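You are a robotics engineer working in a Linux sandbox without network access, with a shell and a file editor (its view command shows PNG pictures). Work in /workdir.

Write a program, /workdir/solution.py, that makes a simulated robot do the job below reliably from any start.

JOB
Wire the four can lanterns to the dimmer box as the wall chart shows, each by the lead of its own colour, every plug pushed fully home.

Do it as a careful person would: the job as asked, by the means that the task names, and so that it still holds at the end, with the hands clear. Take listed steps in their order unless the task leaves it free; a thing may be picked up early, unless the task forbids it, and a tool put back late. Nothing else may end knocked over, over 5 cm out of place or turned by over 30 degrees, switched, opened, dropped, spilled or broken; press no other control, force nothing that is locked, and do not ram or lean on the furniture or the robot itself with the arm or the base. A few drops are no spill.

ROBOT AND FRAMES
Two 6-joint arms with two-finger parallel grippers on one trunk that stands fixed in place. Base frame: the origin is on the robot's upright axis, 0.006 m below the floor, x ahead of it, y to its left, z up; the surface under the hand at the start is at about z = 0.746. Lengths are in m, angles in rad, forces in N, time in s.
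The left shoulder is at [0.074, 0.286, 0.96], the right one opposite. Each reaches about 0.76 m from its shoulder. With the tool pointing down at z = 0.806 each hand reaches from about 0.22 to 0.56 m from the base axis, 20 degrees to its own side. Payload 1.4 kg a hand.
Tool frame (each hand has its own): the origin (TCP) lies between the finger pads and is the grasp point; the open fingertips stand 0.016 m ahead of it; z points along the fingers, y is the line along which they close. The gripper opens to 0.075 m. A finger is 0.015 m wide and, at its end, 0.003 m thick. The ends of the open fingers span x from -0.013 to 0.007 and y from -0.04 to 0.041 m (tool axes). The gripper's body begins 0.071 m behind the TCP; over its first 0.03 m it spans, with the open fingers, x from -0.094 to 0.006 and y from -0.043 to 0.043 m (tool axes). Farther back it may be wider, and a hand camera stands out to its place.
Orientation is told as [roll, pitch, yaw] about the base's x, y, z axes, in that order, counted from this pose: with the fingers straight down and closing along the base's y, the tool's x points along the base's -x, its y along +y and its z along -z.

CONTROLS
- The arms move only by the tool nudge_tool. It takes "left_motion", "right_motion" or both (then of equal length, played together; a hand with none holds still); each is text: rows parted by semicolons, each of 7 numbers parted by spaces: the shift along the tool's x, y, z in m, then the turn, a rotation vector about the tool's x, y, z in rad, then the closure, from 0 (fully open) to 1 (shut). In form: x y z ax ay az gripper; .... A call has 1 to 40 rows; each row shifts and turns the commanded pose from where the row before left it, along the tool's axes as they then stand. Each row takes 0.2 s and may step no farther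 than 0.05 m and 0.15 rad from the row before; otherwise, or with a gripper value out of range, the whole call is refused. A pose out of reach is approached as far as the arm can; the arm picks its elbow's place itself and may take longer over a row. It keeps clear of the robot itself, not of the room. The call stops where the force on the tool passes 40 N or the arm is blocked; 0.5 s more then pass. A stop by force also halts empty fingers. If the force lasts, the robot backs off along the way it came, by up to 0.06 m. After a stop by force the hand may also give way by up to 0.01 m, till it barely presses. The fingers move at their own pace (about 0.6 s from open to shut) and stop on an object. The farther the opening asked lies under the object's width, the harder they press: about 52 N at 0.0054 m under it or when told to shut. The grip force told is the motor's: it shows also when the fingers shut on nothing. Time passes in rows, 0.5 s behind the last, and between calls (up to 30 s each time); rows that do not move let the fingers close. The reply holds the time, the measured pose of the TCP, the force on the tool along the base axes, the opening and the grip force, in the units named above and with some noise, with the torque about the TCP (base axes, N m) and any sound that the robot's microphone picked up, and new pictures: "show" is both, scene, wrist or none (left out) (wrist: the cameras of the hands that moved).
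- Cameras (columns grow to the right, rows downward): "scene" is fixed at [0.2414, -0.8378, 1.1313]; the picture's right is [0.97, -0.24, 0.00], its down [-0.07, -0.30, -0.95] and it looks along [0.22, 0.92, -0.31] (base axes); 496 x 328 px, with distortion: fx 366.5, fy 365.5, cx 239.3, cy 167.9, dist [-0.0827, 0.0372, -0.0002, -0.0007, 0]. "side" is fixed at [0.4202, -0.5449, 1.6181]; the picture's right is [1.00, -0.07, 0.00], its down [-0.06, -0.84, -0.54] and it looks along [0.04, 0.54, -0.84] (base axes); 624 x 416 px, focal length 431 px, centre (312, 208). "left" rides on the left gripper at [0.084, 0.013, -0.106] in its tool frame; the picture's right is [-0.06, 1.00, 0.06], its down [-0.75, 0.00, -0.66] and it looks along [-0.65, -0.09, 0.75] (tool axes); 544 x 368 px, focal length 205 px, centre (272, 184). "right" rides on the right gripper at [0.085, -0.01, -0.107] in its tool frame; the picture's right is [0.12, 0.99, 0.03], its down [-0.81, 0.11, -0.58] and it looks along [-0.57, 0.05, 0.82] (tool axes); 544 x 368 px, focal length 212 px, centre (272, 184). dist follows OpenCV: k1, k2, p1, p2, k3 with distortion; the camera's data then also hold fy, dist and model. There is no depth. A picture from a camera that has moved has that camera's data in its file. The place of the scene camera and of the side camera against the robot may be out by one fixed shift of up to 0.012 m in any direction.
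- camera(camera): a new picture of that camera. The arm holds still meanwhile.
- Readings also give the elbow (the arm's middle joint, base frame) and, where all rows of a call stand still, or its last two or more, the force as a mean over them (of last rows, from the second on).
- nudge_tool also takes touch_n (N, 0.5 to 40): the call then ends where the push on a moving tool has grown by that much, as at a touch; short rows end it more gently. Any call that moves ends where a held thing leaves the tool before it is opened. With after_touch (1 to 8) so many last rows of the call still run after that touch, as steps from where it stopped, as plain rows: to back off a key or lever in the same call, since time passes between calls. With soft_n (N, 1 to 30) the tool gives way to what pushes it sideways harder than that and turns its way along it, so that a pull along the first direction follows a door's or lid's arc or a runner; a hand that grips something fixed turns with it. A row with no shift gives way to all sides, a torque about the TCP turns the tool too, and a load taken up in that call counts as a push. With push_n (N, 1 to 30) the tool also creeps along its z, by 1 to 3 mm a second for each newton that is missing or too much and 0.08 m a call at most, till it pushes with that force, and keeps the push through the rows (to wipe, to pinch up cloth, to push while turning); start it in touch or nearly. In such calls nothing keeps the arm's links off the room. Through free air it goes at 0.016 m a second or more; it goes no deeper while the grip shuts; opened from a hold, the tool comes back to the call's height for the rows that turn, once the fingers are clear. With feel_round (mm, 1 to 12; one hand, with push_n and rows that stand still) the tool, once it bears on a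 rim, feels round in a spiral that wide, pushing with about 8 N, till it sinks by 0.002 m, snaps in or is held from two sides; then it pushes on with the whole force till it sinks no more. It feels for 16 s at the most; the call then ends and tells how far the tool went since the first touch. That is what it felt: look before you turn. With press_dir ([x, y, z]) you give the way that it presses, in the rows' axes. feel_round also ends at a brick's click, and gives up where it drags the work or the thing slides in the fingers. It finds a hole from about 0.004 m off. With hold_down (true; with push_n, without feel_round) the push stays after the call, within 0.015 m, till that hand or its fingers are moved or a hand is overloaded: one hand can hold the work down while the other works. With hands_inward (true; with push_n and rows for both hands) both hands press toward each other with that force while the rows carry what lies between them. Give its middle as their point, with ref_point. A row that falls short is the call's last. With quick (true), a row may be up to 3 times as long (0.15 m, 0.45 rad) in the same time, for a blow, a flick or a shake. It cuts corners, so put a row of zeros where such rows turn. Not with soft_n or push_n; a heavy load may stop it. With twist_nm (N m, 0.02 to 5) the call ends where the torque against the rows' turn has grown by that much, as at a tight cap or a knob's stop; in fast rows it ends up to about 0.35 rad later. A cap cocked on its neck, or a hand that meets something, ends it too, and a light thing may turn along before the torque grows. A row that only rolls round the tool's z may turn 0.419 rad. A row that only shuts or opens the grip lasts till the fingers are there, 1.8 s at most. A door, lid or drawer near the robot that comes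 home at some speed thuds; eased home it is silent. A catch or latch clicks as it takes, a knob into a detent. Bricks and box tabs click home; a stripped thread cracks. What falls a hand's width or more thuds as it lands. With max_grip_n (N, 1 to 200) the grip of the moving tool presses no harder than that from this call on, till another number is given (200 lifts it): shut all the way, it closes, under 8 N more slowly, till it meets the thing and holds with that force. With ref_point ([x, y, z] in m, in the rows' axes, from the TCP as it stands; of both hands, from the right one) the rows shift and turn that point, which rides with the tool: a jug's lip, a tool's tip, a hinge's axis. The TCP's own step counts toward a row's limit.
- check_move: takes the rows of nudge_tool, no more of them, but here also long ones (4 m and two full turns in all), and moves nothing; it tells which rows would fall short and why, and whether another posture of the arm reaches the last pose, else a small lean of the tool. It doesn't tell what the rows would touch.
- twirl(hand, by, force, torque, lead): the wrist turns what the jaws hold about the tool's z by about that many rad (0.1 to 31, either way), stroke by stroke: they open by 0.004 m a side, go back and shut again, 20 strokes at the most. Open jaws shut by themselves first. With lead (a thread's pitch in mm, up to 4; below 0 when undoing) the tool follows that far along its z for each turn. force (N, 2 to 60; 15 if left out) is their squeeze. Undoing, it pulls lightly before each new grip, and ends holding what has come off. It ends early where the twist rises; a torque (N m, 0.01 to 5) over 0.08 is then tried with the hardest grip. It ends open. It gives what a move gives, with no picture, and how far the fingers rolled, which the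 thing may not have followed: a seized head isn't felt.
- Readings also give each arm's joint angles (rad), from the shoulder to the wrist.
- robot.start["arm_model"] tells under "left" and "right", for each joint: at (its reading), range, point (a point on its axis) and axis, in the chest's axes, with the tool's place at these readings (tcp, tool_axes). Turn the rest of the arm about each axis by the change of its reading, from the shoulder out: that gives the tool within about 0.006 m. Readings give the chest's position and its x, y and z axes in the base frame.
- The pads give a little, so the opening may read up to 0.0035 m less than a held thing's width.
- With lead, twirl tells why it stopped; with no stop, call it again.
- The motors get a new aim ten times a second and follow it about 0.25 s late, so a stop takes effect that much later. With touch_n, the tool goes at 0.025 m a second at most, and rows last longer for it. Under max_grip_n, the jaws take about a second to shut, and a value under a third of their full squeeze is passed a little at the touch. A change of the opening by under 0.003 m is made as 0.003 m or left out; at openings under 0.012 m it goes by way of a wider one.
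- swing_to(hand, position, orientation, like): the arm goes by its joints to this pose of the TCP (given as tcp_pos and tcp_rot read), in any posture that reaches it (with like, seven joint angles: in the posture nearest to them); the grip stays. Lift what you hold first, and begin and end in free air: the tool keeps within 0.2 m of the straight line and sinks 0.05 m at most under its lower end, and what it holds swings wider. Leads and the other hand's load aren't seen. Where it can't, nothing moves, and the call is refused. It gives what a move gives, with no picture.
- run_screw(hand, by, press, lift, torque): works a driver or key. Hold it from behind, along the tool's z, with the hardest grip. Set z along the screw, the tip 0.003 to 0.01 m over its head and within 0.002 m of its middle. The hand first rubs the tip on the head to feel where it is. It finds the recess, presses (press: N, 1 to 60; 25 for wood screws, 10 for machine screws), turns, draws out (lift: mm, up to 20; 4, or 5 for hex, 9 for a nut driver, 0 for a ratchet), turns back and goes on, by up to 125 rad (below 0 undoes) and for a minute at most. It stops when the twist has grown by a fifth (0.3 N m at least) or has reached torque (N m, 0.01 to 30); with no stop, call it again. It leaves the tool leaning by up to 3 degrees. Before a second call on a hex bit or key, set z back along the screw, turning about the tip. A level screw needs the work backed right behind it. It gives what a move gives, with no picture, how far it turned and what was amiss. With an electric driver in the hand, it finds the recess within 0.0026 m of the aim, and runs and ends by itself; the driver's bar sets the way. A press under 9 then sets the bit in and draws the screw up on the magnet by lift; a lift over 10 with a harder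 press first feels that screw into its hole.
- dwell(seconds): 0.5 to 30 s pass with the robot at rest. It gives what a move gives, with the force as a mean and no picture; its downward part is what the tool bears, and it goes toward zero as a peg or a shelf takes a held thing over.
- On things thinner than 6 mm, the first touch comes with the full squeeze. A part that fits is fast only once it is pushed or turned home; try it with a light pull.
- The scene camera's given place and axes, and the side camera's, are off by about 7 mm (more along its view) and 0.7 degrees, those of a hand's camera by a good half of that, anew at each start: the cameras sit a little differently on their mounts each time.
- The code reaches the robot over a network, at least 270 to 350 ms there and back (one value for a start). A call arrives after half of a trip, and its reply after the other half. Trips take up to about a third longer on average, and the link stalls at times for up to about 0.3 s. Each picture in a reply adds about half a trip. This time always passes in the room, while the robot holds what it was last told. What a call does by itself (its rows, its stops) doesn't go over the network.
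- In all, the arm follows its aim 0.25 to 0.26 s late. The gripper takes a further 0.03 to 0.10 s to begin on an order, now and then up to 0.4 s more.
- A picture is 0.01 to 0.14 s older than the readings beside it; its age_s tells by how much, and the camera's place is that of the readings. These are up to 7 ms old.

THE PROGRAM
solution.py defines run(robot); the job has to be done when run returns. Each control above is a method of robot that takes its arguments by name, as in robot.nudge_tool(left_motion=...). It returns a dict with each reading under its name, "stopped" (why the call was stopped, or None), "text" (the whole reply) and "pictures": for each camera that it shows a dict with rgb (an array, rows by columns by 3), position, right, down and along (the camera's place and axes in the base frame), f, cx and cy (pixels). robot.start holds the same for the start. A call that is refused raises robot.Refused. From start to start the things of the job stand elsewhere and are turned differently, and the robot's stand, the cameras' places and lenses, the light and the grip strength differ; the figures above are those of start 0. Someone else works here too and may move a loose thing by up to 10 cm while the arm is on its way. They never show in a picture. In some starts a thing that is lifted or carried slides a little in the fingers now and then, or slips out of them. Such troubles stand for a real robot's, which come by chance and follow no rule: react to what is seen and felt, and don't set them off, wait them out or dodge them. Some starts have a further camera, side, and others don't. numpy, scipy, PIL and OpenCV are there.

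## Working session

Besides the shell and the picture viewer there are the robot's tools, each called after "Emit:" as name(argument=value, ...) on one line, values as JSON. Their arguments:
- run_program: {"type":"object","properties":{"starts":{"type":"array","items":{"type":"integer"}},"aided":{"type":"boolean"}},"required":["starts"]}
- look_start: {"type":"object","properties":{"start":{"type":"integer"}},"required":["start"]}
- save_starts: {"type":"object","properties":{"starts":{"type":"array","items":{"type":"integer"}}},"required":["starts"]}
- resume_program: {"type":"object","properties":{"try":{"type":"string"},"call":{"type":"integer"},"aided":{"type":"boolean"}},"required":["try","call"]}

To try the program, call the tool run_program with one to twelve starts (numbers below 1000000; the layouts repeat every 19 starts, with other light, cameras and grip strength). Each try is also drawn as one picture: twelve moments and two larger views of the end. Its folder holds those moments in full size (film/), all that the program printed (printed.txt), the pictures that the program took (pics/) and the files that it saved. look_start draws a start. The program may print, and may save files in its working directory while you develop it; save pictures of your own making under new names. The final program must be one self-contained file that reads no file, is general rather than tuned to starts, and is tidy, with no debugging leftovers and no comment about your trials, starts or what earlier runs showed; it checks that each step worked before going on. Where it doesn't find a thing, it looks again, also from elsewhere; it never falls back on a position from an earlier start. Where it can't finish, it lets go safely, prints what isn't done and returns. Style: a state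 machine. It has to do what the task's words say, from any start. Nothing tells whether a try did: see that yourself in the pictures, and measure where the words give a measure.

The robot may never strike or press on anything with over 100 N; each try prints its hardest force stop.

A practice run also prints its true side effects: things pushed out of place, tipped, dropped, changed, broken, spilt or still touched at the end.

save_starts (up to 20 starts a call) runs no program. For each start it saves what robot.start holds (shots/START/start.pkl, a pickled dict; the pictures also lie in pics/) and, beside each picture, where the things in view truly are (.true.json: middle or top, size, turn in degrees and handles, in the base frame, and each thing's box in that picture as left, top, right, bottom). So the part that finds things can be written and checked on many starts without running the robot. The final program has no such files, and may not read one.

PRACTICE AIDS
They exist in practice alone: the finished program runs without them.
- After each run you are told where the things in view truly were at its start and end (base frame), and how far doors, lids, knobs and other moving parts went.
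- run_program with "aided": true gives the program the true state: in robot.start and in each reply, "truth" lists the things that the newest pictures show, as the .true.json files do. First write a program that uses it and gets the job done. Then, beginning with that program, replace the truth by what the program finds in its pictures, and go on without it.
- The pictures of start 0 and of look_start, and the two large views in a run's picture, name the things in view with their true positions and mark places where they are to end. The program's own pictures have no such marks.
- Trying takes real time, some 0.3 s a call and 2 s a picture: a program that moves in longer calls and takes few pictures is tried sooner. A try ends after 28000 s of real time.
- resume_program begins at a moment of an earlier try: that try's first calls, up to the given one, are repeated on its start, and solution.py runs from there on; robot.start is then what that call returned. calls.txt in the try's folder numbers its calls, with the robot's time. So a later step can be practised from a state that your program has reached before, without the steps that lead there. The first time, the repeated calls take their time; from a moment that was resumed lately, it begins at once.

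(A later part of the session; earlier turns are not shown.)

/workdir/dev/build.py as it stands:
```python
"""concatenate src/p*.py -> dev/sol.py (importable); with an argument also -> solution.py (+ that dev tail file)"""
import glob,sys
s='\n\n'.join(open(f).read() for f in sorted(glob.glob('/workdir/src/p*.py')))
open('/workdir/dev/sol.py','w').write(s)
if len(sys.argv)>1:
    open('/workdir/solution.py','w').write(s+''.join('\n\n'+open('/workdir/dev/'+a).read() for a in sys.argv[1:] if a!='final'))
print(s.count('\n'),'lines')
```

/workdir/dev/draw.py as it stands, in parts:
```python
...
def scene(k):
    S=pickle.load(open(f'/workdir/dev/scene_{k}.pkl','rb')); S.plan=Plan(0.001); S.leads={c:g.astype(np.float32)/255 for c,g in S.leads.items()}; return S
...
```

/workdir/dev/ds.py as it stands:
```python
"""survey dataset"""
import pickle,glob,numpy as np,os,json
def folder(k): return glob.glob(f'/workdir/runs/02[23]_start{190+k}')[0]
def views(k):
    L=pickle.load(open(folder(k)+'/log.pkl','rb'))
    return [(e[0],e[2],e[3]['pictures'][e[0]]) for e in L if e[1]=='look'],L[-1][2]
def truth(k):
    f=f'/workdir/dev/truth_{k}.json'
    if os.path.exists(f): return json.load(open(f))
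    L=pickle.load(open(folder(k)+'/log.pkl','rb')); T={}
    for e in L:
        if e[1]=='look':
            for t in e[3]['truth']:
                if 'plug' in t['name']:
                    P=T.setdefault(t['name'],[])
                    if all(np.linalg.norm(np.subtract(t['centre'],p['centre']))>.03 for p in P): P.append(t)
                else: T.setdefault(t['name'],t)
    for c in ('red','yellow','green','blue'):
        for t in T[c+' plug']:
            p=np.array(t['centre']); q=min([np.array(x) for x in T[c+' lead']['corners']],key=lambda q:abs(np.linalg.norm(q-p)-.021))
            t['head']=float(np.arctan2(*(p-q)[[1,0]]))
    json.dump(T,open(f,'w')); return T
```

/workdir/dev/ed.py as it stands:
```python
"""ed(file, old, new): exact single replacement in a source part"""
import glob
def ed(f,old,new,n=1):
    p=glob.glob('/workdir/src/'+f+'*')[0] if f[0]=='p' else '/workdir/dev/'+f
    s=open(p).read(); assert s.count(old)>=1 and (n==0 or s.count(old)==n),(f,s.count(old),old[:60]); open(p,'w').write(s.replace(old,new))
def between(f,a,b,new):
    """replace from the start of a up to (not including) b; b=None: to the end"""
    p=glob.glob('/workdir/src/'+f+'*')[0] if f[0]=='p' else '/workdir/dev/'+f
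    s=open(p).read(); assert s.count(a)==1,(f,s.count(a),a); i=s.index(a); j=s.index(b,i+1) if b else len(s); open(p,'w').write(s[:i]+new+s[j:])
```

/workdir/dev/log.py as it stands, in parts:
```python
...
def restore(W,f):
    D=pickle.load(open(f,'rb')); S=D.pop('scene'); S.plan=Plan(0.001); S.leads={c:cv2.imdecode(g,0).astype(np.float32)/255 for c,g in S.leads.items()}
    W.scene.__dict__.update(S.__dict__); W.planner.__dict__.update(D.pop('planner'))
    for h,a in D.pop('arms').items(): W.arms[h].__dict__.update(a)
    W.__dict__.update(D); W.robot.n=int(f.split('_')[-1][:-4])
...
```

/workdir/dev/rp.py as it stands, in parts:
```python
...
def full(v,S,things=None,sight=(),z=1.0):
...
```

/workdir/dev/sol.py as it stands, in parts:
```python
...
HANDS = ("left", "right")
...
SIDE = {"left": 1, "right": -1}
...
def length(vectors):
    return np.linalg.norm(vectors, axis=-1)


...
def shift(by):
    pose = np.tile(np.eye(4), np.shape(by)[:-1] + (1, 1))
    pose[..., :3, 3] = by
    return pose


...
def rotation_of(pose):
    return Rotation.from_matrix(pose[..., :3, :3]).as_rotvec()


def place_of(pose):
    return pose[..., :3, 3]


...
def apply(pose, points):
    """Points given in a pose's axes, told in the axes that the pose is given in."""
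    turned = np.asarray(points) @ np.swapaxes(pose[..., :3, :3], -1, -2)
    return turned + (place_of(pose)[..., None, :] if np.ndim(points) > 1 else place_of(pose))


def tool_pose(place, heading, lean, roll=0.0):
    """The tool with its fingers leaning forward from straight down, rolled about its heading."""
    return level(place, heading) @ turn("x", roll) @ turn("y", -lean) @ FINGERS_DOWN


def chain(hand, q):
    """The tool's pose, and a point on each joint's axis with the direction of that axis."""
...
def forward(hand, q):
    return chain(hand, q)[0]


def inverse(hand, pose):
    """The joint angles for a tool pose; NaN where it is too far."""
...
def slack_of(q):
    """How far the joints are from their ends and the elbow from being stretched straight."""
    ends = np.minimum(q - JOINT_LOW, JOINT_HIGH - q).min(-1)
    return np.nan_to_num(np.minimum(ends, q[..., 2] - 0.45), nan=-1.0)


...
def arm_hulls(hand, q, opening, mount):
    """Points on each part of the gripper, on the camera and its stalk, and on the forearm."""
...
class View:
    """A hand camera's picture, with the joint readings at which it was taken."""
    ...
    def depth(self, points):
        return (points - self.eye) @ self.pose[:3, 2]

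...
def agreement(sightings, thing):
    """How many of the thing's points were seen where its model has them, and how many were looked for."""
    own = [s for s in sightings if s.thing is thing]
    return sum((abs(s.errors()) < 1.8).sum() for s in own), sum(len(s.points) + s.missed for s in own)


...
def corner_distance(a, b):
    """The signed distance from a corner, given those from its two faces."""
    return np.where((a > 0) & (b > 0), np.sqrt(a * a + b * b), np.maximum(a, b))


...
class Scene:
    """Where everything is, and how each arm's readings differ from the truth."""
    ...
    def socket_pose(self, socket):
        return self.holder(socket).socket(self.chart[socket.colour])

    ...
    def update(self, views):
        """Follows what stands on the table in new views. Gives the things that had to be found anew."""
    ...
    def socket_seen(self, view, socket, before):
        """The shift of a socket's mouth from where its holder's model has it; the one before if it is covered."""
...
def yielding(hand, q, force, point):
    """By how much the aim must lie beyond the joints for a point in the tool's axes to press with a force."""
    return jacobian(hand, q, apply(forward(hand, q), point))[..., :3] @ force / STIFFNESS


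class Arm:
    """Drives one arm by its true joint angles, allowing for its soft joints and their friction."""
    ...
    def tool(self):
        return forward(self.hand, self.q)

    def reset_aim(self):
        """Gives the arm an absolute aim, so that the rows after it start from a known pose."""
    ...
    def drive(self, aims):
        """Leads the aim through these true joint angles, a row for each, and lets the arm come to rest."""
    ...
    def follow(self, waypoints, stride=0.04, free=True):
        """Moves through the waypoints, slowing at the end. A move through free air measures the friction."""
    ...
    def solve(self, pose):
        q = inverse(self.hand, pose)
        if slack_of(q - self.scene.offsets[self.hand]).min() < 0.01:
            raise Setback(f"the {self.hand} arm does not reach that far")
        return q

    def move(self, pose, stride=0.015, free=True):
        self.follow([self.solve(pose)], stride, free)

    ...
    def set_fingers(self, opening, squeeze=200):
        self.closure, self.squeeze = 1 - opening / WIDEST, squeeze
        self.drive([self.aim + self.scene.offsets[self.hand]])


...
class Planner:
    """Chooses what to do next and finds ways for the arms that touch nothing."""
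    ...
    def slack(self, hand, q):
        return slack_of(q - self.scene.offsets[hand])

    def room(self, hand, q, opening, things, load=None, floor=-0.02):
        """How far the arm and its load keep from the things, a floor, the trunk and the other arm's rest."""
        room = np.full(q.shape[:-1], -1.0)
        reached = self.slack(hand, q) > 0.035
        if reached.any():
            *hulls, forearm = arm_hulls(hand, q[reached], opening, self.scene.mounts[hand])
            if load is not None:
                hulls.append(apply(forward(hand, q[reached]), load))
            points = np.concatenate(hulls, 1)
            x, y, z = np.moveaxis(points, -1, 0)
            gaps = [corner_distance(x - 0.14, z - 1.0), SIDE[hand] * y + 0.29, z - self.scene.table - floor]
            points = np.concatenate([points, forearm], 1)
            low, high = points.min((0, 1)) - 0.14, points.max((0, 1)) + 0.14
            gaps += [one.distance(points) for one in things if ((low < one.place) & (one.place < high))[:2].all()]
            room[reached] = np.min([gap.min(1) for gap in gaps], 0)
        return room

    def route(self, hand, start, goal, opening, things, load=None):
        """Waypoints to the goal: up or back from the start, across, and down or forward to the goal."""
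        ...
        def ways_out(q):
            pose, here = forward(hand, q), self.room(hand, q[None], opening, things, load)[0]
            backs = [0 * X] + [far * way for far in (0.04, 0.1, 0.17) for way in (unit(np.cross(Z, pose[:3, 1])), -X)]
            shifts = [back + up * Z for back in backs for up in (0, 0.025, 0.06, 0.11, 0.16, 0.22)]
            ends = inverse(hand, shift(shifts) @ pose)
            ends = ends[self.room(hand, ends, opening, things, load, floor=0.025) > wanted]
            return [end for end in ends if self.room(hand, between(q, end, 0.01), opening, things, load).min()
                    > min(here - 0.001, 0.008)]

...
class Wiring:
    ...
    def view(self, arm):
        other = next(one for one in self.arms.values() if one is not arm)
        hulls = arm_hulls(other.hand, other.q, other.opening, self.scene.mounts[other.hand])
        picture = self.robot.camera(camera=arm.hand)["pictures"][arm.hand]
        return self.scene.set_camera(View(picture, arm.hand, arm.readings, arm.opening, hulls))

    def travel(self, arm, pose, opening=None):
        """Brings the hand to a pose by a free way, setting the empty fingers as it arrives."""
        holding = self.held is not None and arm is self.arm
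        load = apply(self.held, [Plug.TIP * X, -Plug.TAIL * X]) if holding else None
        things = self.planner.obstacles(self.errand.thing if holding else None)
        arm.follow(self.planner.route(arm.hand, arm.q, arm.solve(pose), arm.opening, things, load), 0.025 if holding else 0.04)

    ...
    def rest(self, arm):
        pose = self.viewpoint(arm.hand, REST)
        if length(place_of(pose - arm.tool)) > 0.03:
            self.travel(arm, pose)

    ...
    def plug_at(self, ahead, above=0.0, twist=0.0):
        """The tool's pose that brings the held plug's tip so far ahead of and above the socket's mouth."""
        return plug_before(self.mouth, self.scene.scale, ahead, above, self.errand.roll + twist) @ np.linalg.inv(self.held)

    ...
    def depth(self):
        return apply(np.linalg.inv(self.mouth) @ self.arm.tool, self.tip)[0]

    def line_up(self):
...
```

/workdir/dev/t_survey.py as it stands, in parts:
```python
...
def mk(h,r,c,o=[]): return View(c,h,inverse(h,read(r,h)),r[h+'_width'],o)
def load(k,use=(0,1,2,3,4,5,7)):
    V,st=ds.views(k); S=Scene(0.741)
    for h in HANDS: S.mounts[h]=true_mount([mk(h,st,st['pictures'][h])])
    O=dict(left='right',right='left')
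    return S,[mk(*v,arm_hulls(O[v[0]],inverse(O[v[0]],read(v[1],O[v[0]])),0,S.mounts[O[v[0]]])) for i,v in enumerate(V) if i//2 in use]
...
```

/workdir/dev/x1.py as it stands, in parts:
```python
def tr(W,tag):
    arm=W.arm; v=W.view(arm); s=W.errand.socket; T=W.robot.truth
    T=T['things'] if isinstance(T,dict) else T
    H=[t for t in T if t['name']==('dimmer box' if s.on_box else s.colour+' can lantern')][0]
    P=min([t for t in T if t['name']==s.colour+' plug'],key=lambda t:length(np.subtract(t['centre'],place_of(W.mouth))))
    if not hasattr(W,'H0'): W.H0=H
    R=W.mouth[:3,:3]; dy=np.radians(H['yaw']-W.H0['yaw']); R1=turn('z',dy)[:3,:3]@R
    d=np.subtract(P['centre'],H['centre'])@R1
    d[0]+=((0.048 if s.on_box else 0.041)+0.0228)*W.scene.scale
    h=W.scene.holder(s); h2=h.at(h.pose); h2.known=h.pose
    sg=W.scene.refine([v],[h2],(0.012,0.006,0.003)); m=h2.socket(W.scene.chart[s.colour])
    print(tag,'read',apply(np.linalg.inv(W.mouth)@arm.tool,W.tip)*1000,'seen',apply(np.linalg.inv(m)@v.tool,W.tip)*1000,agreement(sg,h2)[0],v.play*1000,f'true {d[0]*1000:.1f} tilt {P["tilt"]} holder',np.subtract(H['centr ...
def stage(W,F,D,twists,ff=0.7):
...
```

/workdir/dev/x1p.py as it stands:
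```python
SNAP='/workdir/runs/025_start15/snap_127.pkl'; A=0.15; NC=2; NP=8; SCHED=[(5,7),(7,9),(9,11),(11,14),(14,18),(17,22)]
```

```bash
cd /workdir/dev && cat > x2.py <<'E'
def sweep(W,F=2.5,T=2.3,n=24,top=0.006,low=-0.009):
    arm=W.arm; M=W.mouth[:3,:3]
    q=np.array([arm.solve(W.plug_at(0,z)) for z in np.linspace(top,low,n)])
    sway=np.resize([1,1,-1,-1],n)*1.0; sway[-1]=0
    aims=q+yielding(arm.hand,q,F*M[:,0],W.tip)+sway[:,None]*yielding(arm.hand,q,T*M[:,1],W.tip)
    aims[:,1:4]+=(np.sign(q[-1]-q[0])*arm.friction)[1:4]*0.8
    arm.drive([*between(arm.aim+W.scene.offsets[arm.hand],aims[0],0.01),*aims[1:]])
def body(W):
    restore(W,SNAP); Arm.trim=lambda *a:None
    W.line_up(); arm=W.arm; arm.snapped=False; M0=W.mouth
    for off in OFFS:
        W.mouth=M0@shift(np.array(off)/1000)
        arm.move(W.plug_at(-0.004,0.007)); a=apply(np.linalg.inv(M0)@arm.tool,W.tip)*1000
        sweep(W); W.mouth=M0; tr(W,f'{off} {a}')
        arm.drive([arm.q]); arm.follow([arm.solve(W.plug_at(d,0,t)) for d,t in((0,.12),(-.002,-.12),(-.005,.12),(-.009,-.12),(-.014,0))],free=False)
        arm.move(W.plug_at(-0.014,0.016)); v=W.view(arm); W.scene.update([v]); s=W.errand.socket
        M0=W.mouth=arm.tool@np.linalg.inv(v.tool)@shift(W.scene.socket_seen(v,s,np.zeros(3)))@W.scene.socket_pose(s)
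OFFS=[(0,0,0),(0,3,0),(0,-3,0),(0,0,-3),(0,0,3),(3,0,0),(-3,0,0),(0,6,0),(0,-6,0)]
E
python3 - <<'E'
from ed import *
ed('x1.py','agreement(sg,h2)[0],v.play*1000,','')
E
cd .. && python3 dev/build.py log.py x1.py x1p.py x2.py
```

```text
1472 lines
```

Emit:
resume_program(try="025_start15", call=127, aided=true)

```text
start 15: the program ran to its end; ended at 474 s after 70 calls; force stops 0; side effects: yellow lead b is still touched; picture: runs/029_start15/film.png
truly, at the start (base frame, m): green lead middle [0.23, 0.078, 0.733]; green plug middle [0.217, 0.263, 0.736], turned 19.0 degrees; green plug middle [0.248, -0.118, 0.736], turned -106.0 degrees; red lead middle [0.311, -0.035, 0.734]; red plug middle [0.311, 0.193, 0.736], turned 144.0 degrees; red plug middle [0.324, -0.258, 0.736], turned 136.0 degrees; blue lead middle [0.341, -0.033, 0.735]; blue plug middle [0.397, 0.173, 0.736], turned -97.0 degrees; blue plug middle [0.254, -0.214, 0.737], turned -166.0 degrees; yellow lead middle [0.367, -0.043, 0.733]; yellow plug middle [0.426, 0.15, 0.736], turned -77.0 degrees; yellow plug middle [0.418, -0.259, 0.736], turned -62.0 degrees; yellow can lantern middle [0.552, 0.093, 0.813], turned -111.0 degrees; dimmer box middle [0.497, -0.057, 0.768], turned -99.0 degrees; blue can lantern middle [0.43, -0.351, 0.813], turned -90.0 degrees; red can lantern middle [0.535, 0.247, 0.813], turned -85.0 degrees
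truly, at the end (base frame, m): green lead middle [0.23, 0.078, 0.733]; green plug middle [0.217, 0.263, 0.736], turned 19.0 degrees; red lead middle [0.273, -0.031, 0.734]; red plug middle [0.308, 0.187, 0.736], turned 164.0 degrees; red plug middle [0.317, -0.247, 0.736], turned 36.0 degrees; blue lead middle [0.301, -0.016, 0.733]; blue plug middle [0.4, 0.184, 0.736], turned -125.0 degrees; blue plug middle [0.258, -0.239, 0.736], turned -26.0 degrees; yellow lead middle [0.343, 0.048, 0.749]; yellow plug middle [0.5, 0.113, 0.768], turned 15.0 degrees; yellow plug middle [0.387, -0.086, 0.78], turned 84.0 degrees; dimmer box middle [0.488, -0.056, 0.768], turned -108.0 degrees; green can lantern middle [0.52, -0.23, 0.813], turned -99.0 degrees; yellow can lantern middle [0.551, 0.093, 0.813], turned -111.0 degrees; blue can lantern middle [0.43, -0.351, 0.813], turned -90.0 degrees; red can lantern middle [0.535, 0.247, 0.813], turned -85.0 degrees
seated 1 errands 3 setbacks 2
```

```bash
cd /workdir && tail -n +8 runs/029_start15/out.txt | cut -c1-220
```

```text
(0, 0, 0) [-6.1 -5.2  1.5] read [ 2.1 -0.6 -0.9] seen [ 1.9 -0.6 -0.5] true 0.8 tilt 93 holder [0. 0. 0.] 0 0 F [-4.5 -2.   5.3] 
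(0, 3, 0) [-6.2 -0.2  2.1] read [ 3.8 -2.2 -1.9] seen [ 1.8 -0.5 -0.5] true 0.7 tilt 94 holder [0. 0. 0.] 0 0 F [-3.1 -2.2  5.9] 
(0, -3, 0) [-6.  -7.5  3.1] read [ 3.7 -3.5 -1.8] seen [ 1.5 -0.6 -0.3] true 0.9 tilt 93 holder [0. 0. 0.] 0 0 F [-2.1 -0.8  5. ] 
(0, 0, -3) [-7.  -5.7 -1.6] read [ 3.3 -1.8 -2.2] seen [ 2.6 -0.5 -0.2] true 2.0 tilt 93 holder [ 0.3 -0.9  0. ] 0 0 F [-3.9 -0.9  7.7] 
(0, 0, 3) [-8.6 -2.2  5.1] read [3.1 1.9 0.3] seen [-0.5  3.8  2.1] true 0.2 tilt 93 holder [ 0.3 -1.  -0. ] 0 0 F [-2.7 -1.8  2.6] 
(3, 0, 0) [-4.4 -4.7  5.3] read [ 3.3 -0.8 -1.8] seen [ 3.  -0.5  0.2] true 1.9 tilt 92 holder [0. 0. 0.] 0 0 F [-5.3 -1.9  7.1] 
(-3, 0, 0) [-8.4 -4.5  4.2] read [ 1.2 -1.3 -1.9] seen [ 1.7 -0.5  0.2] true -0.0 tilt 92 holder [ 1.3 -0.6 -0. ] 0 0 F [-2.9 -2.4  4.8] 
(0, 6, 0) [-6.9 -0.5  2. ] read [ 1.2  7.4 -4.7] seen [ 1.2  8.2 -3.1] true -0.6 tilt 92 holder [ 1.3 -0.6 -0. ] 0 0 F [-1.3 -2.2  2.5] 
(0, -6, 0) [-7.1 -9.   3.7] read [ 1.2 -7.9 -3.5] seen [ 1.2 -7.4 -2.3] true -1.1 tilt 92 holder [ 1.3 -0.6 -0. ] 0 0 F [-1.8 -1.9  1.6] 
```

```bash
cd /workdir/dev && cat > x3.py <<'E'
def body(W):
    restore(W,SNAP); Arm.trim=lambda *a:None
    W.line_up(); arm=W.arm; arm.snapped=False
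    arm.move(W.plug_at(-0.004,0.007)); sweep(W,F=3,top=0.007,low=-0.011); tr(W,'sweep')
    tw=A*np.sin(np.arange(0,NC*NP+1)*2*np.pi/NP)
    for F,D in SCHED:
        was=arm.snapped
        stage(W,F,D,tw); tr(W,f'{F} {D}')
        if was or W.depth()>0.025: break
SCHED=[(4,3),(5,6),(7,9),(9,12),(11,15),(14,18),(17,22)]; NC=3; NP=6
E
cd .. && python3 dev/build.py log.py x1.py x1p.py x2.py x3.py
```

```text
1472 lines
```

Emit:
resume_program(try="025_start15", call=127, aided=true)

```text
start 15: the program ran to its end; ended at 367 s after 24 calls; force stops 0; side effects: yellow lead b is still touched; picture: runs/030_start15/film.png
truly, at the start (base frame, m): green lead middle [0.23, 0.078, 0.733]; green plug middle [0.217, 0.263, 0.736], turned 19.0 degrees; green plug middle [0.248, -0.118, 0.736], turned -106.0 degrees; red lead middle [0.311, -0.035, 0.734]; red plug middle [0.311, 0.193, 0.736], turned 144.0 degrees; red plug middle [0.324, -0.258, 0.736], turned 136.0 degrees; blue lead middle [0.341, -0.033, 0.735]; blue plug middle [0.397, 0.173, 0.736], turned -97.0 degrees; blue plug middle [0.254, -0.214, 0.737], turned -166.0 degrees; yellow lead middle [0.367, -0.043, 0.733]; yellow plug middle [0.426, 0.15, 0.736], turned -77.0 degrees; yellow plug middle [0.418, -0.259, 0.736], turned -62.0 degrees; yellow can lantern middle [0.552, 0.093, 0.813], turned -111.0 degrees; dimmer box middle [0.497, -0.057, 0.768], turned -99.0 degrees; blue can lantern middle [0.43, -0.351, 0.813], turned -90.0 degrees; red can lantern middle [0.535, 0.247, 0.813], turned -85.0 degrees
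truly, at the end (base frame, m): green lead middle [0.23, 0.078, 0.733]; green plug middle [0.217, 0.263, 0.736], turned 19.0 degrees; red lead middle [0.273, -0.031, 0.734]; red plug middle [0.308, 0.187, 0.736], turned 165.0 degrees; red plug middle [0.317, -0.247, 0.736], turned 37.0 degrees; blue lead middle [0.301, -0.016, 0.733]; blue plug middle [0.4, 0.184, 0.736], turned -119.0 degrees; blue plug middle [0.258, -0.239, 0.736], turned -32.0 degrees; yellow lead middle [0.353, 0.044, 0.746]; yellow plug middle [0.5, 0.113, 0.768], turned 14.0 degrees; yellow plug middle [0.412, -0.089, 0.767], turned 147.0 degrees; dimmer box middle [0.487, -0.056, 0.768], turned -107.0 degrees; green can lantern middle [0.52, -0.23, 0.813], turned -99.0 degrees; yellow can lantern middle [0.551, 0.093, 0.813], turned -111.0 degrees; blue can lantern middle [0.43, -0.351, 0.813], turned -90.0 degrees; red can lantern middle [0.535, 0.247, 0.813], turned -85.0 degrees
seated 1 errands 3 setbacks 2
```

```bash
cd /workdir && tail -n +8 runs/030_start15/out.txt | cut -c1-220
```

```text
sweep read [ 2.8 -3.3 -1.2] seen [ 2.5 -0.6 -0.7] true 1.7 tilt 94 holder [0. 0. 0.] 0 0 F [-6.5 -1.6  8.3] 
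4 3 read [ 4.7 -3.3  0.4] seen [ 3.8 -0.7 -0.6] true 2.7 tilt 93 holder [0. 0. 0.] 0 0 F [-3.7  2.8  1.6] 
5 6 read [ 5.3 -3.4 -0.6] seen [ 4.5 -0.7 -0.6] true 3.6 tilt 93 holder [0. 0. 0.] 0 0 F [-4.8  2.9  3.8] 
7 9 read [ 5.8 -3.8 -1. ] seen [ 5.3 -0.7 -0.6] true 3.9 tilt 93 holder [0. 0. 0.] 0 0 F [-5.9  3.4  7. ] 
9 12 read [ 6.6 -4.2 -1.6] seen [ 5.8 -0.8 -0.7] true 4.9 tilt 93 holder [0. 0. 0.] 0 0 F [-8.   2.9  9.2] 
11 15 read [ 7.6 -4.5 -2.4] seen [ 6.9 -0.7 -0.7] true 5.8 tilt 93 holder [0. 0. 0.] 0 0 F [-9.6  2.9 12.6] 
   ! 148 heard: snap
14 18 read [ 9.1 -5.1 -2.5] seen [ 8.2 -0.8 -0.7] true 6.2 tilt 93 holder [0. 0. 0.] 1 0 F [-10.3   3.8  13.2] SNAP
17 22 read [10.2 -5.8 -3.8] seen [ 9.  -0.8 -0.7] true 7.1 tilt 93 holder [0. 0. 0.] 1 0 F [-13.    2.7  17.4] SNAP
```

```bash
cd /workdir/dev
cat > t_fr.py <<'E'
from sol import *
import pickle,glob
np.set_printoptions(precision=1,suppress=True,linewidth=200)
for j in range(6):
    A=[];b=[];G=[]
    for g,d in enumerate(sorted(glob.glob('/workdir/runs/025*'))):
        for h,n,q0,a0,q1,a1,rows,F in pickle.load(open(d+'/moves.pkl','rb')):
            l=(a1-q1)
            if abs(q1-q0)[j]<0.01 or abs(l).max()>0.04: continue
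            T,piv,ax=chain(h,q1); s=np.sign(l[j])
            r=length((apply(T,(-.044,0,-.12))-piv[min(j,3)])[:2])
            A.append([s,s*r,1,r]); b.append(l[j]*1000); G.append(2*g+(h=='left'))
    A,b,G=map(np.array,(A,b,G)); out=[]
    for cols in ([0],[0,2],[0,1,2,3],[0,1,3]):
        c=np.linalg.lstsq(A[:,cols],b,rcond=None)[0]; p=A[:,cols]@c; out.append(f'{c} {np.std(b-p):.1f}')
    k=np.array([p[G==g]@b[G==g]/(p[G==g]@p[G==g]) for g in range(8)])
    print(j,' | '.join(out),'gain',k,f'{np.std(b-p*k[G]):.1f}')
E
python3 t_fr.py
```

```text
0 [5.5] 3.1 | [ 5.4 -0.5] 3.1 | [ 4.3  3.  -0.2 -0.8] 3.1 | [ 4.4  2.8 -1.4] 3.1 gain [1.3 0.9 0.8 0.7 0.9 0.8 1.2 1. ] 2.9
1 [19.7] 7.0 | [19.8 -0.4] 7.0 | [ -2.   62.    3.4 -14.7] 4.9 | [-1.3 59.5 -5.5] 4.9 gain [1.  0.9 1.  1.  1.  1.  1.  1. ] 4.9
2 [14.8] 5.7 | [14.1 -3.6] 5.7 | [ 1.3 47.6 -4.6  2.7] 5.4 | [  0.3  51.4 -14.2] 5.5 gain [1.  1.  1.1 1.  0.9 1.  1.1 0.9] 5.3
3 [12.6] 6.6 | [12.5 -1.8] 6.6 | [  8.4  84.2   0.3 -21.6] 6.1 | [  8.5  83.  -17.4] 6.1 gain [1.1 1.1 1.2 1.1 0.8 0.9 0.9 0.9] 5.9
4 [11.3] 3.4 | [11.4  0.2] 3.4 | [11.   7.8 -0.1  6.6] 3.4 | [11.   7.6  5.1] 3.4 gain [0.9 0.8 1.1 0.9 1.  1.1 1.  1.1] 3.3
5 [10.5] 3.7 | [10.6 -0.3] 3.7 | [10.9 -9.6 -0.4  4.8] 3.7 | [10.9 -8.8 -2. ] 3.7 gain [0.8 1.2 1.2 0.8 1.  0.9 1.  1.1] 3.3
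```

```bash
cd /workdir/dev && cat > x4.py <<'E'
def body(W):
    rng=np.random.default_rng(0); out=[]
    for h,arm in W.arms.items():
        W.scene.mounts[h]=View(W.robot.start['pictures'][h],h,arm.readings,arm.opening,[]).mount
    for h,arm in W.arms.items(): arm.reset_aim(); W.rest(arm); arm.set_fingers(0.032)
    for h,arm in W.arms.items():
        W.travel(arm,tool_pose((0.38,0.15*SIDE[h],0.96),0,0.3)); n=0
        while n<170:
            P=tool_pose((rng.uniform(.15,.36),SIDE[h]*rng.uniform(-.15,.45),rng.uniform(.75,.85)),rng.uniform(-2.5,2.5),rng.choice([.78,.78,.5,.2,-.1]))
            q=inverse(h,P)
            if slack_of(q)<.05: continue
            H=arm_hulls(h,q,.032,W.scene.mounts[h]); m=np.vstack(H[:-1])[:,0].min()
            if not .09<m<.19: continue
            n+=1; Ps=forward(h,np.linspace(arm.aim,q,7)); st=np.linalg.inv(Ps[:-1])@Ps[1:]
            rows=';'.join(' '.join(f'{v:.6f}' for v in (*place_of(s),*rotation_of(s),arm.closure)) for s in st)
            out.append((h,q,H,W.robot.r.check_move(**{h+'_motion':rows})['text']))
        W.rest(arm)
    pickle.dump(out,open('chk.pkl','wb'))
E
cd .. && python3 dev/build.py log.py x4.py
```

```text
1472 lines
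```

Emit:
run_program(starts=[11], aided=true)

```text
start 11: the program ran to its end; ended at 9 s after 4 calls; force stops 0; side effects: none; picture: runs/031_start11/film.png
truly, at the start (base frame, m): green lead middle [0.288, 0.159, 0.748]; green plug middle [0.405, 0.346, 0.751], turned -137.0 degrees; green plug middle [0.22, -0.054, 0.751], turned -100.0 degrees; red lead middle [0.313, -0.053, 0.748]; red plug middle [0.359, 0.172, 0.751], turned -40.0 degrees; red plug middle [0.268, -0.279, 0.751], turned -55.0 degrees; blue lead middle [0.398, 0.051, 0.748]; blue plug middle [0.448, 0.271, 0.751], turned -100.0 degrees; blue plug middle [0.388, -0.155, 0.751], turned -102.0 degrees; yellow lead middle [0.43, -0.126, 0.748]; yellow plug middle [0.435, 0.104, 0.751], turned -112.0 degrees; yellow plug middle [0.425, -0.356, 0.751], turned -105.0 degrees; green can lantern middle [0.503, -0.148, 0.83], turned -99.0 degrees; dimmer box middle [0.517, 0.018, 0.784], turned -96.0 degrees; blue can lantern middle [0.501, -0.279, 0.83], turned -46.0 degrees; red can lantern middle [0.504, 0.323, 0.83], turned -117.0 degrees
truly, at the end (base frame, m): green lead middle [0.288, 0.159, 0.748]; green plug middle [0.405, 0.346, 0.751], turned -137.0 degrees; green plug middle [0.22, -0.054, 0.751], turned -100.0 degrees; red lead middle [0.313, -0.053, 0.748]; red plug middle [0.359, 0.172, 0.751], turned -40.0 degrees; red plug middle [0.268, -0.279, 0.751], turned -55.0 degrees; blue lead middle [0.398, 0.051, 0.748]; blue plug middle [0.448, 0.271, 0.751], turned -100.0 degrees; blue plug middle [0.388, -0.155, 0.751], turned -102.0 degrees; yellow lead middle [0.43, -0.126, 0.748]; yellow plug middle [0.435, 0.104, 0.751], turned -112.0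 degrees; yellow plug middle [0.425, -0.356, 0.751], turned -105.0 degrees; red can lantern middle [0.504, 0.323, 0.83], turned -117.0 degrees; green can lantern middle [0.503, -0.148, 0.83], turned -99.0 degrees; dimmer box middle [0.517, 0.018, 0.784], turned -96.0 degrees; blue can lantern middle [0.501, -0.279, 0.83], turned -46.0 degrees
seated 0 errands 0 setbacks 0
```

```bash
cd /workdir/dev && cat ../runs/031*/out.txt | tail -5; cat > t2.py <<'E'
from sol import *
import pickle,glob
O=pickle.load(open(glob.glob('../runs/031*/chk.pkl')[0],'rb'))
bad=np.array(['body' in o[3] for o in O]); print(bad.sum(),len(O),[o[3][:300] for o in O if 'body' in o[3]][:1],Counter(o[3][:60] for o in O).most_common(3))
im=np.full((330,1500,3),255,np.uint8)
for (h,q,H,t),b in zip(O,bad):
    _,piv,_=chain(h,q)
    for k,P in enumerate((np.vstack(H[:-1]),piv[4:5],np.vstack(H[:3]))):
        p=P[P[:,0].argmin()]; cv2.circle(im,(int(k*500+150+p[1]*SIDE[h]*700),int(330-(p[0]-.05)*1500)),3,(0,0,255) if b else (0,150,0),-1 if b else 1)
for x in (.1,.15,.2): cv2.line(im,(0,int(330-(x-.05)*1500)),(1500,int(330-(x-.05)*1500)),(150,150,150))
for k in range(3): cv2.line(im,(k*500+150,0),(k*500+150,330),(150,150,150))
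cv2.imwrite('../view/a.png',im)
E
python3 t2.py
```

```text
    arm.follow(self.planner.route(arm.hand, arm.q, arm.solve(pose), arm.opening, things, load), 0.025 if holding else 0.04)
               ~~~~~~~~~~~~~~~~~~^^^^^^^^^^^^^^^^^^^^^^^^^^^^^^^^^^^^^^^^^^^^^^^^^^^^^^^^^^^^^
  File "solution.py", line 1132, in route
    raise Setback(f"there is no free way for the {hand} arm")
sol.Setback: there is no free way for the right armTraceback (most recent call last):
  File "/workdir/dev/t2.py", line 3, in <module>
    O=pickle.load(open(glob.glob('../runs/031*/chk.pkl')[0],'rb'))
                       ~~~~~~~~~~~~~~~~~~~~~~~~~~~~~~~~~^^^
IndexError: list index out of range
```

View /workdir/view/a.png

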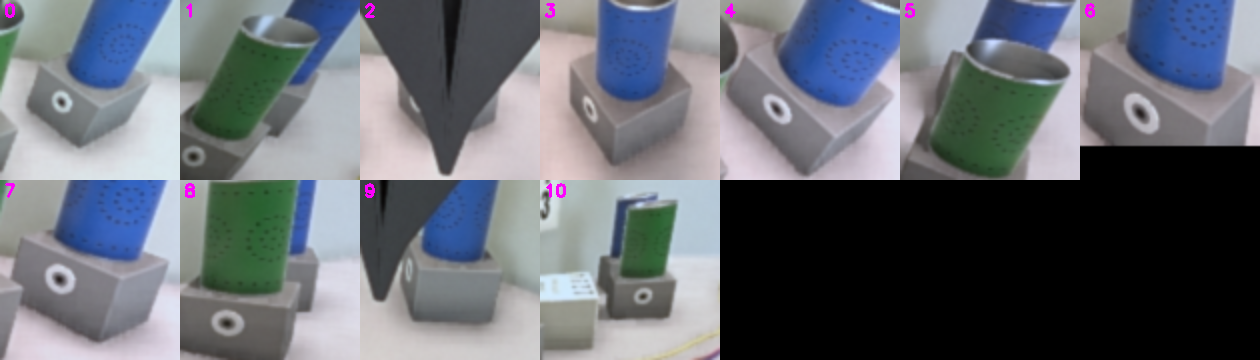

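```bash
cd /workdir/dev && cat > t3.py <<'E'
from sol import *
import pickle
from t_survey import read,mk
np.set_printoptions(precision=2,suppress=True,linewidth=200)
R=[]
for k in range(57):
    st=pickle.load(open(f'../shots/{k}/start.pkl','rb')); S=Scene(.741); P=Planner(S)
    for h in HANDS:
        v=mk(h,st,st['pictures'][h]); S.mounts[h]=v.mount; R.append([*place_of(v.tool)*(1,SIDE[h],1),slack_of(v.joints)])
        try: P.route(h,v.joints,inverse(h,tool_pose((.31,SIDE[h]*.41,1.01),-SIDE[h]*.15,.1)),.075,[])
        except Setback: print(k,h,place_of(v.tool),v.joints,slack_of(v.joints),P.room(h,v.joints[None],.075,[]))
print(np.min(R,0),np.max(R,0))
E
python3 t3.py | tail -12
```

```text
0 right [ 0.3  -0.16  1.03] [0.47 0.16 1.44 1.52 1.58 0.46] 0.02011364735386678 [-1.]
5 right [ 0.24 -0.48  1.03] [-0.66  0.09  1.55  1.51  1.58 -0.65] 0.028161912175581838 [-1.]
6 right [ 0.25 -0.11  1.03] [0.68 0.12 1.5  1.52 1.56 0.67] 0.011609914523574849 [-1.]
11 right [ 0.25 -0.1   1.03] [0.71 0.18 1.44 1.52 1.57 0.7 ] 0.012573594932473675 [-1.]
33 right [ 0.3  -0.25  1.03] [0.16 0.09 1.53 1.52 1.57 0.16] 0.015490674170735463 [-1.]
41 right [ 0.29 -0.27  1.03] [0.11 0.02 1.59 1.52 1.56 0.1 ] 0.012931735043054005 [-1.]
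[ 0.24 -0.    0.98  0.01] [0.35 0.49 1.03 0.22]
```

```bash
cd /workdir/dev && python3 - <<'E'
from ed import *
ed('p6','''        room = np.full(q.shape[:-1], -1.0)
        reached = self.slack(hand, q) > 0.035
''','''        room = 2 * (self.slack(hand, q) - 0.035)
        reached = room > 0
''')
ed('p6','room[reached] = np.min([gap.min(1) for gap in gaps], 0)','room[reached] = np.min([room[reached], *(gap.min(1) for gap in gaps)], 0)')
ed('p6','''for up in (0, 0.025, 0.06, 0.11, 0.16, 0.22)]
''','''for up in (0, 0.025, 0.06, 0.11, 0.16, 0.22)]
            shifts += [-0.04 * Z, 0.04 * X, 0.04 * X + 0.06 * Z]
''')
E
python3 build.py log.py x4.py; python3 t3.py
```

```text
1473 lines
[ 0.24 -0.    0.98  0.01] [0.35 0.49 1.03 0.22]
```

Emit:
run_program(starts=[11], aided=true)

```text
start 11: the program ran to its end; ended at 145 s after 350 calls; force stops 0; side effects: none; picture: runs/032_start11/film.png
truly, at the start (base frame, m): green lead middle [0.288, 0.159, 0.748]; green plug middle [0.405, 0.346, 0.751], turned -137.0 degrees; green plug middle [0.22, -0.054, 0.751], turned -100.0 degrees; red lead middle [0.313, -0.053, 0.748]; red plug middle [0.359, 0.172, 0.751], turned -40.0 degrees; red plug middle [0.268, -0.279, 0.751], turned -55.0 degrees; blue lead middle [0.398, 0.051, 0.748]; blue plug middle [0.448, 0.271, 0.751], turned -100.0 degrees; blue plug middle [0.388, -0.155, 0.751], turned -102.0 degrees; yellow lead middle [0.43, -0.126, 0.748]; yellow plug middle [0.435, 0.104, 0.751], turned -112.0 degrees; yellow plug middle [0.425, -0.356, 0.751], turned -105.0 degrees; green can lantern middle [0.503, -0.148, 0.83], turned -99.0 degrees; dimmer box middle [0.517, 0.018, 0.784], turned -96.0 degrees; blue can lantern middle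 [0.501, -0.279, 0.83], turned -46.0 degrees; red can lantern middle [0.504, 0.323, 0.83], turned -117.0 degrees
truly, at the end (base frame, m): green lead middle [0.288, 0.159, 0.748]; green plug middle [0.405, 0.346, 0.751], turned -137.0 degrees; green plug middle [0.22, -0.054, 0.751], turned -100.0 degrees; red lead middle [0.313, -0.053, 0.748]; red plug middle [0.359, 0.172, 0.751], turned -40.0 degrees; red plug middle [0.268, -0.279, 0.751], turned -55.0 degrees; blue lead middle [0.398, 0.051, 0.748]; blue plug middle [0.448, 0.271, 0.751], turned -100.0 degrees; blue plug middle [0.388, -0.155, 0.751], turned -102.0 degrees; yellow lead middle [0.43, -0.126, 0.748]; yellow plug middle [0.435, 0.104, 0.751], turned -112.0 degrees; yellow plug middle [0.425, -0.356, 0.751], turned -105.0 degrees; red can lantern middle [0.504, 0.323, 0.83], turned -117.0 degrees; blue can lantern middle [0.501, -0.279, 0.83], turned -46.0 degrees; green can lantern middle [0.503, -0.148, 0.83], turned -99.0 degrees; yellow can lantern middle [0.595, 0.229, 0.83], turned -126.0 degrees
seated 0 errands 0 setbacks 0
```

```bash
cd /workdir/dev && cat ../runs/032*/out.txt | tail -5; sed -i 's/031/032/' t2.py; python3 t2.py
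```

```text
130 340 ["left hand would fall short: row 6 (row 6: the arm would meet the robot's body; short by 0.013 m and 0.035 rad; no clear posture reaches the last pose from here; it does with the tool turned by [-0.175, 0.157, -0.122] rad about the base axes)"] [('every row is in reach', 210), ('right hand would fall short: row 6 (row 6: the arm would mee', 60), ('left hand would fall short: row 6 (row 6: the arm would meet', 57)]
```

View /workdir/view/a.png

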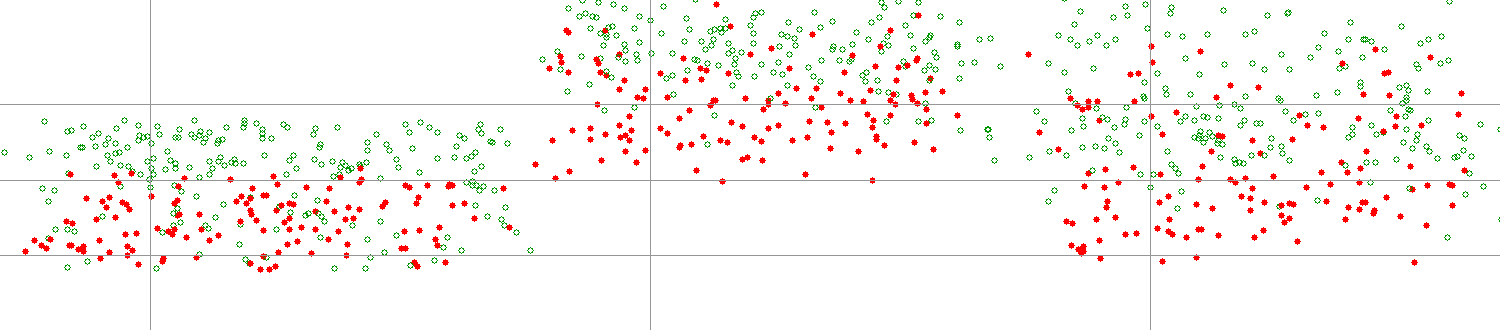

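```bash
cd /workdir/dev && cat > t3.py <<'E'
from sol import *
import pickle,glob
O=pickle.load(open(glob.glob('../runs/032*/chk.pkl')[0],'rb'))
bad=np.array(['body' in o[3] for o in O]); P=np.array([np.vstack(o[2][:-1]) for o in O]); R=[]
for x0,zl,zh in itertools.product((.08,.1,.12,.14),np.arange(.76,.96,.02),np.arange(.94,1.1,.02)):
    d=corner_distance(P[...,0]-x0,np.maximum(zl-P[...,2],P[...,2]-zh)).min(1); t=np.sort(d[bad])[-1]
    R.append(((d[~bad]<t).sum(),x0,round(zl,2),round(zh,2),round(t,3)))
print(np.array(sorted(R)[:6]))
E
python3 t3.py
```

```text
[[8.4e+01 8.0e-02 8.0e-01 9.4e-01 7.8e-02]
 [8.4e+01 1.0e-01 8.0e-01 9.4e-01 5.8e-02]
 [8.4e+01 1.2e-01 7.8e-01 9.4e-01 3.8e-02]
 [8.4e+01 1.4e-01 7.8e-01 9.4e-01 1.8e-02]
 [8.5e+01 8.0e-02 7.8e-01 9.4e-01 7.8e-02]
 [8.5e+01 1.0e-01 7.8e-01 9.4e-01 5.8e-02]]
```

```bash
cd /workdir/dev && cat > t3.py <<'E'
from sol import *
import pickle,glob
O=pickle.load(open(glob.glob('../runs/032*/chk.pkl')[0],'rb'))
bad=np.array(['body' in o[3] for o in O]); M=np.array([[np.vstack(o[2][:2])[:,0].min()]+[h[:,0].min() for h in o[2][2:]] for o in O]); R=[]
g=np.arange(.09,.171,.005)
for t in itertools.product(g,g,g,g):
    p=(M[:,:4]<t).any(1); R.append((3*(bad&~p).sum()+(p&~bad).sum(),(bad&~p).sum(),*np.round(t,3)))
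for r in sorted(R)[:4]: print(*r)
E
python3 t3.py
```

```text
79 0 0.09 0.15 0.165 0.155
79 0 0.095 0.15 0.165 0.155
79 0 0.1 0.15 0.165 0.155
79 0 0.105 0.15 0.165 0.155
```

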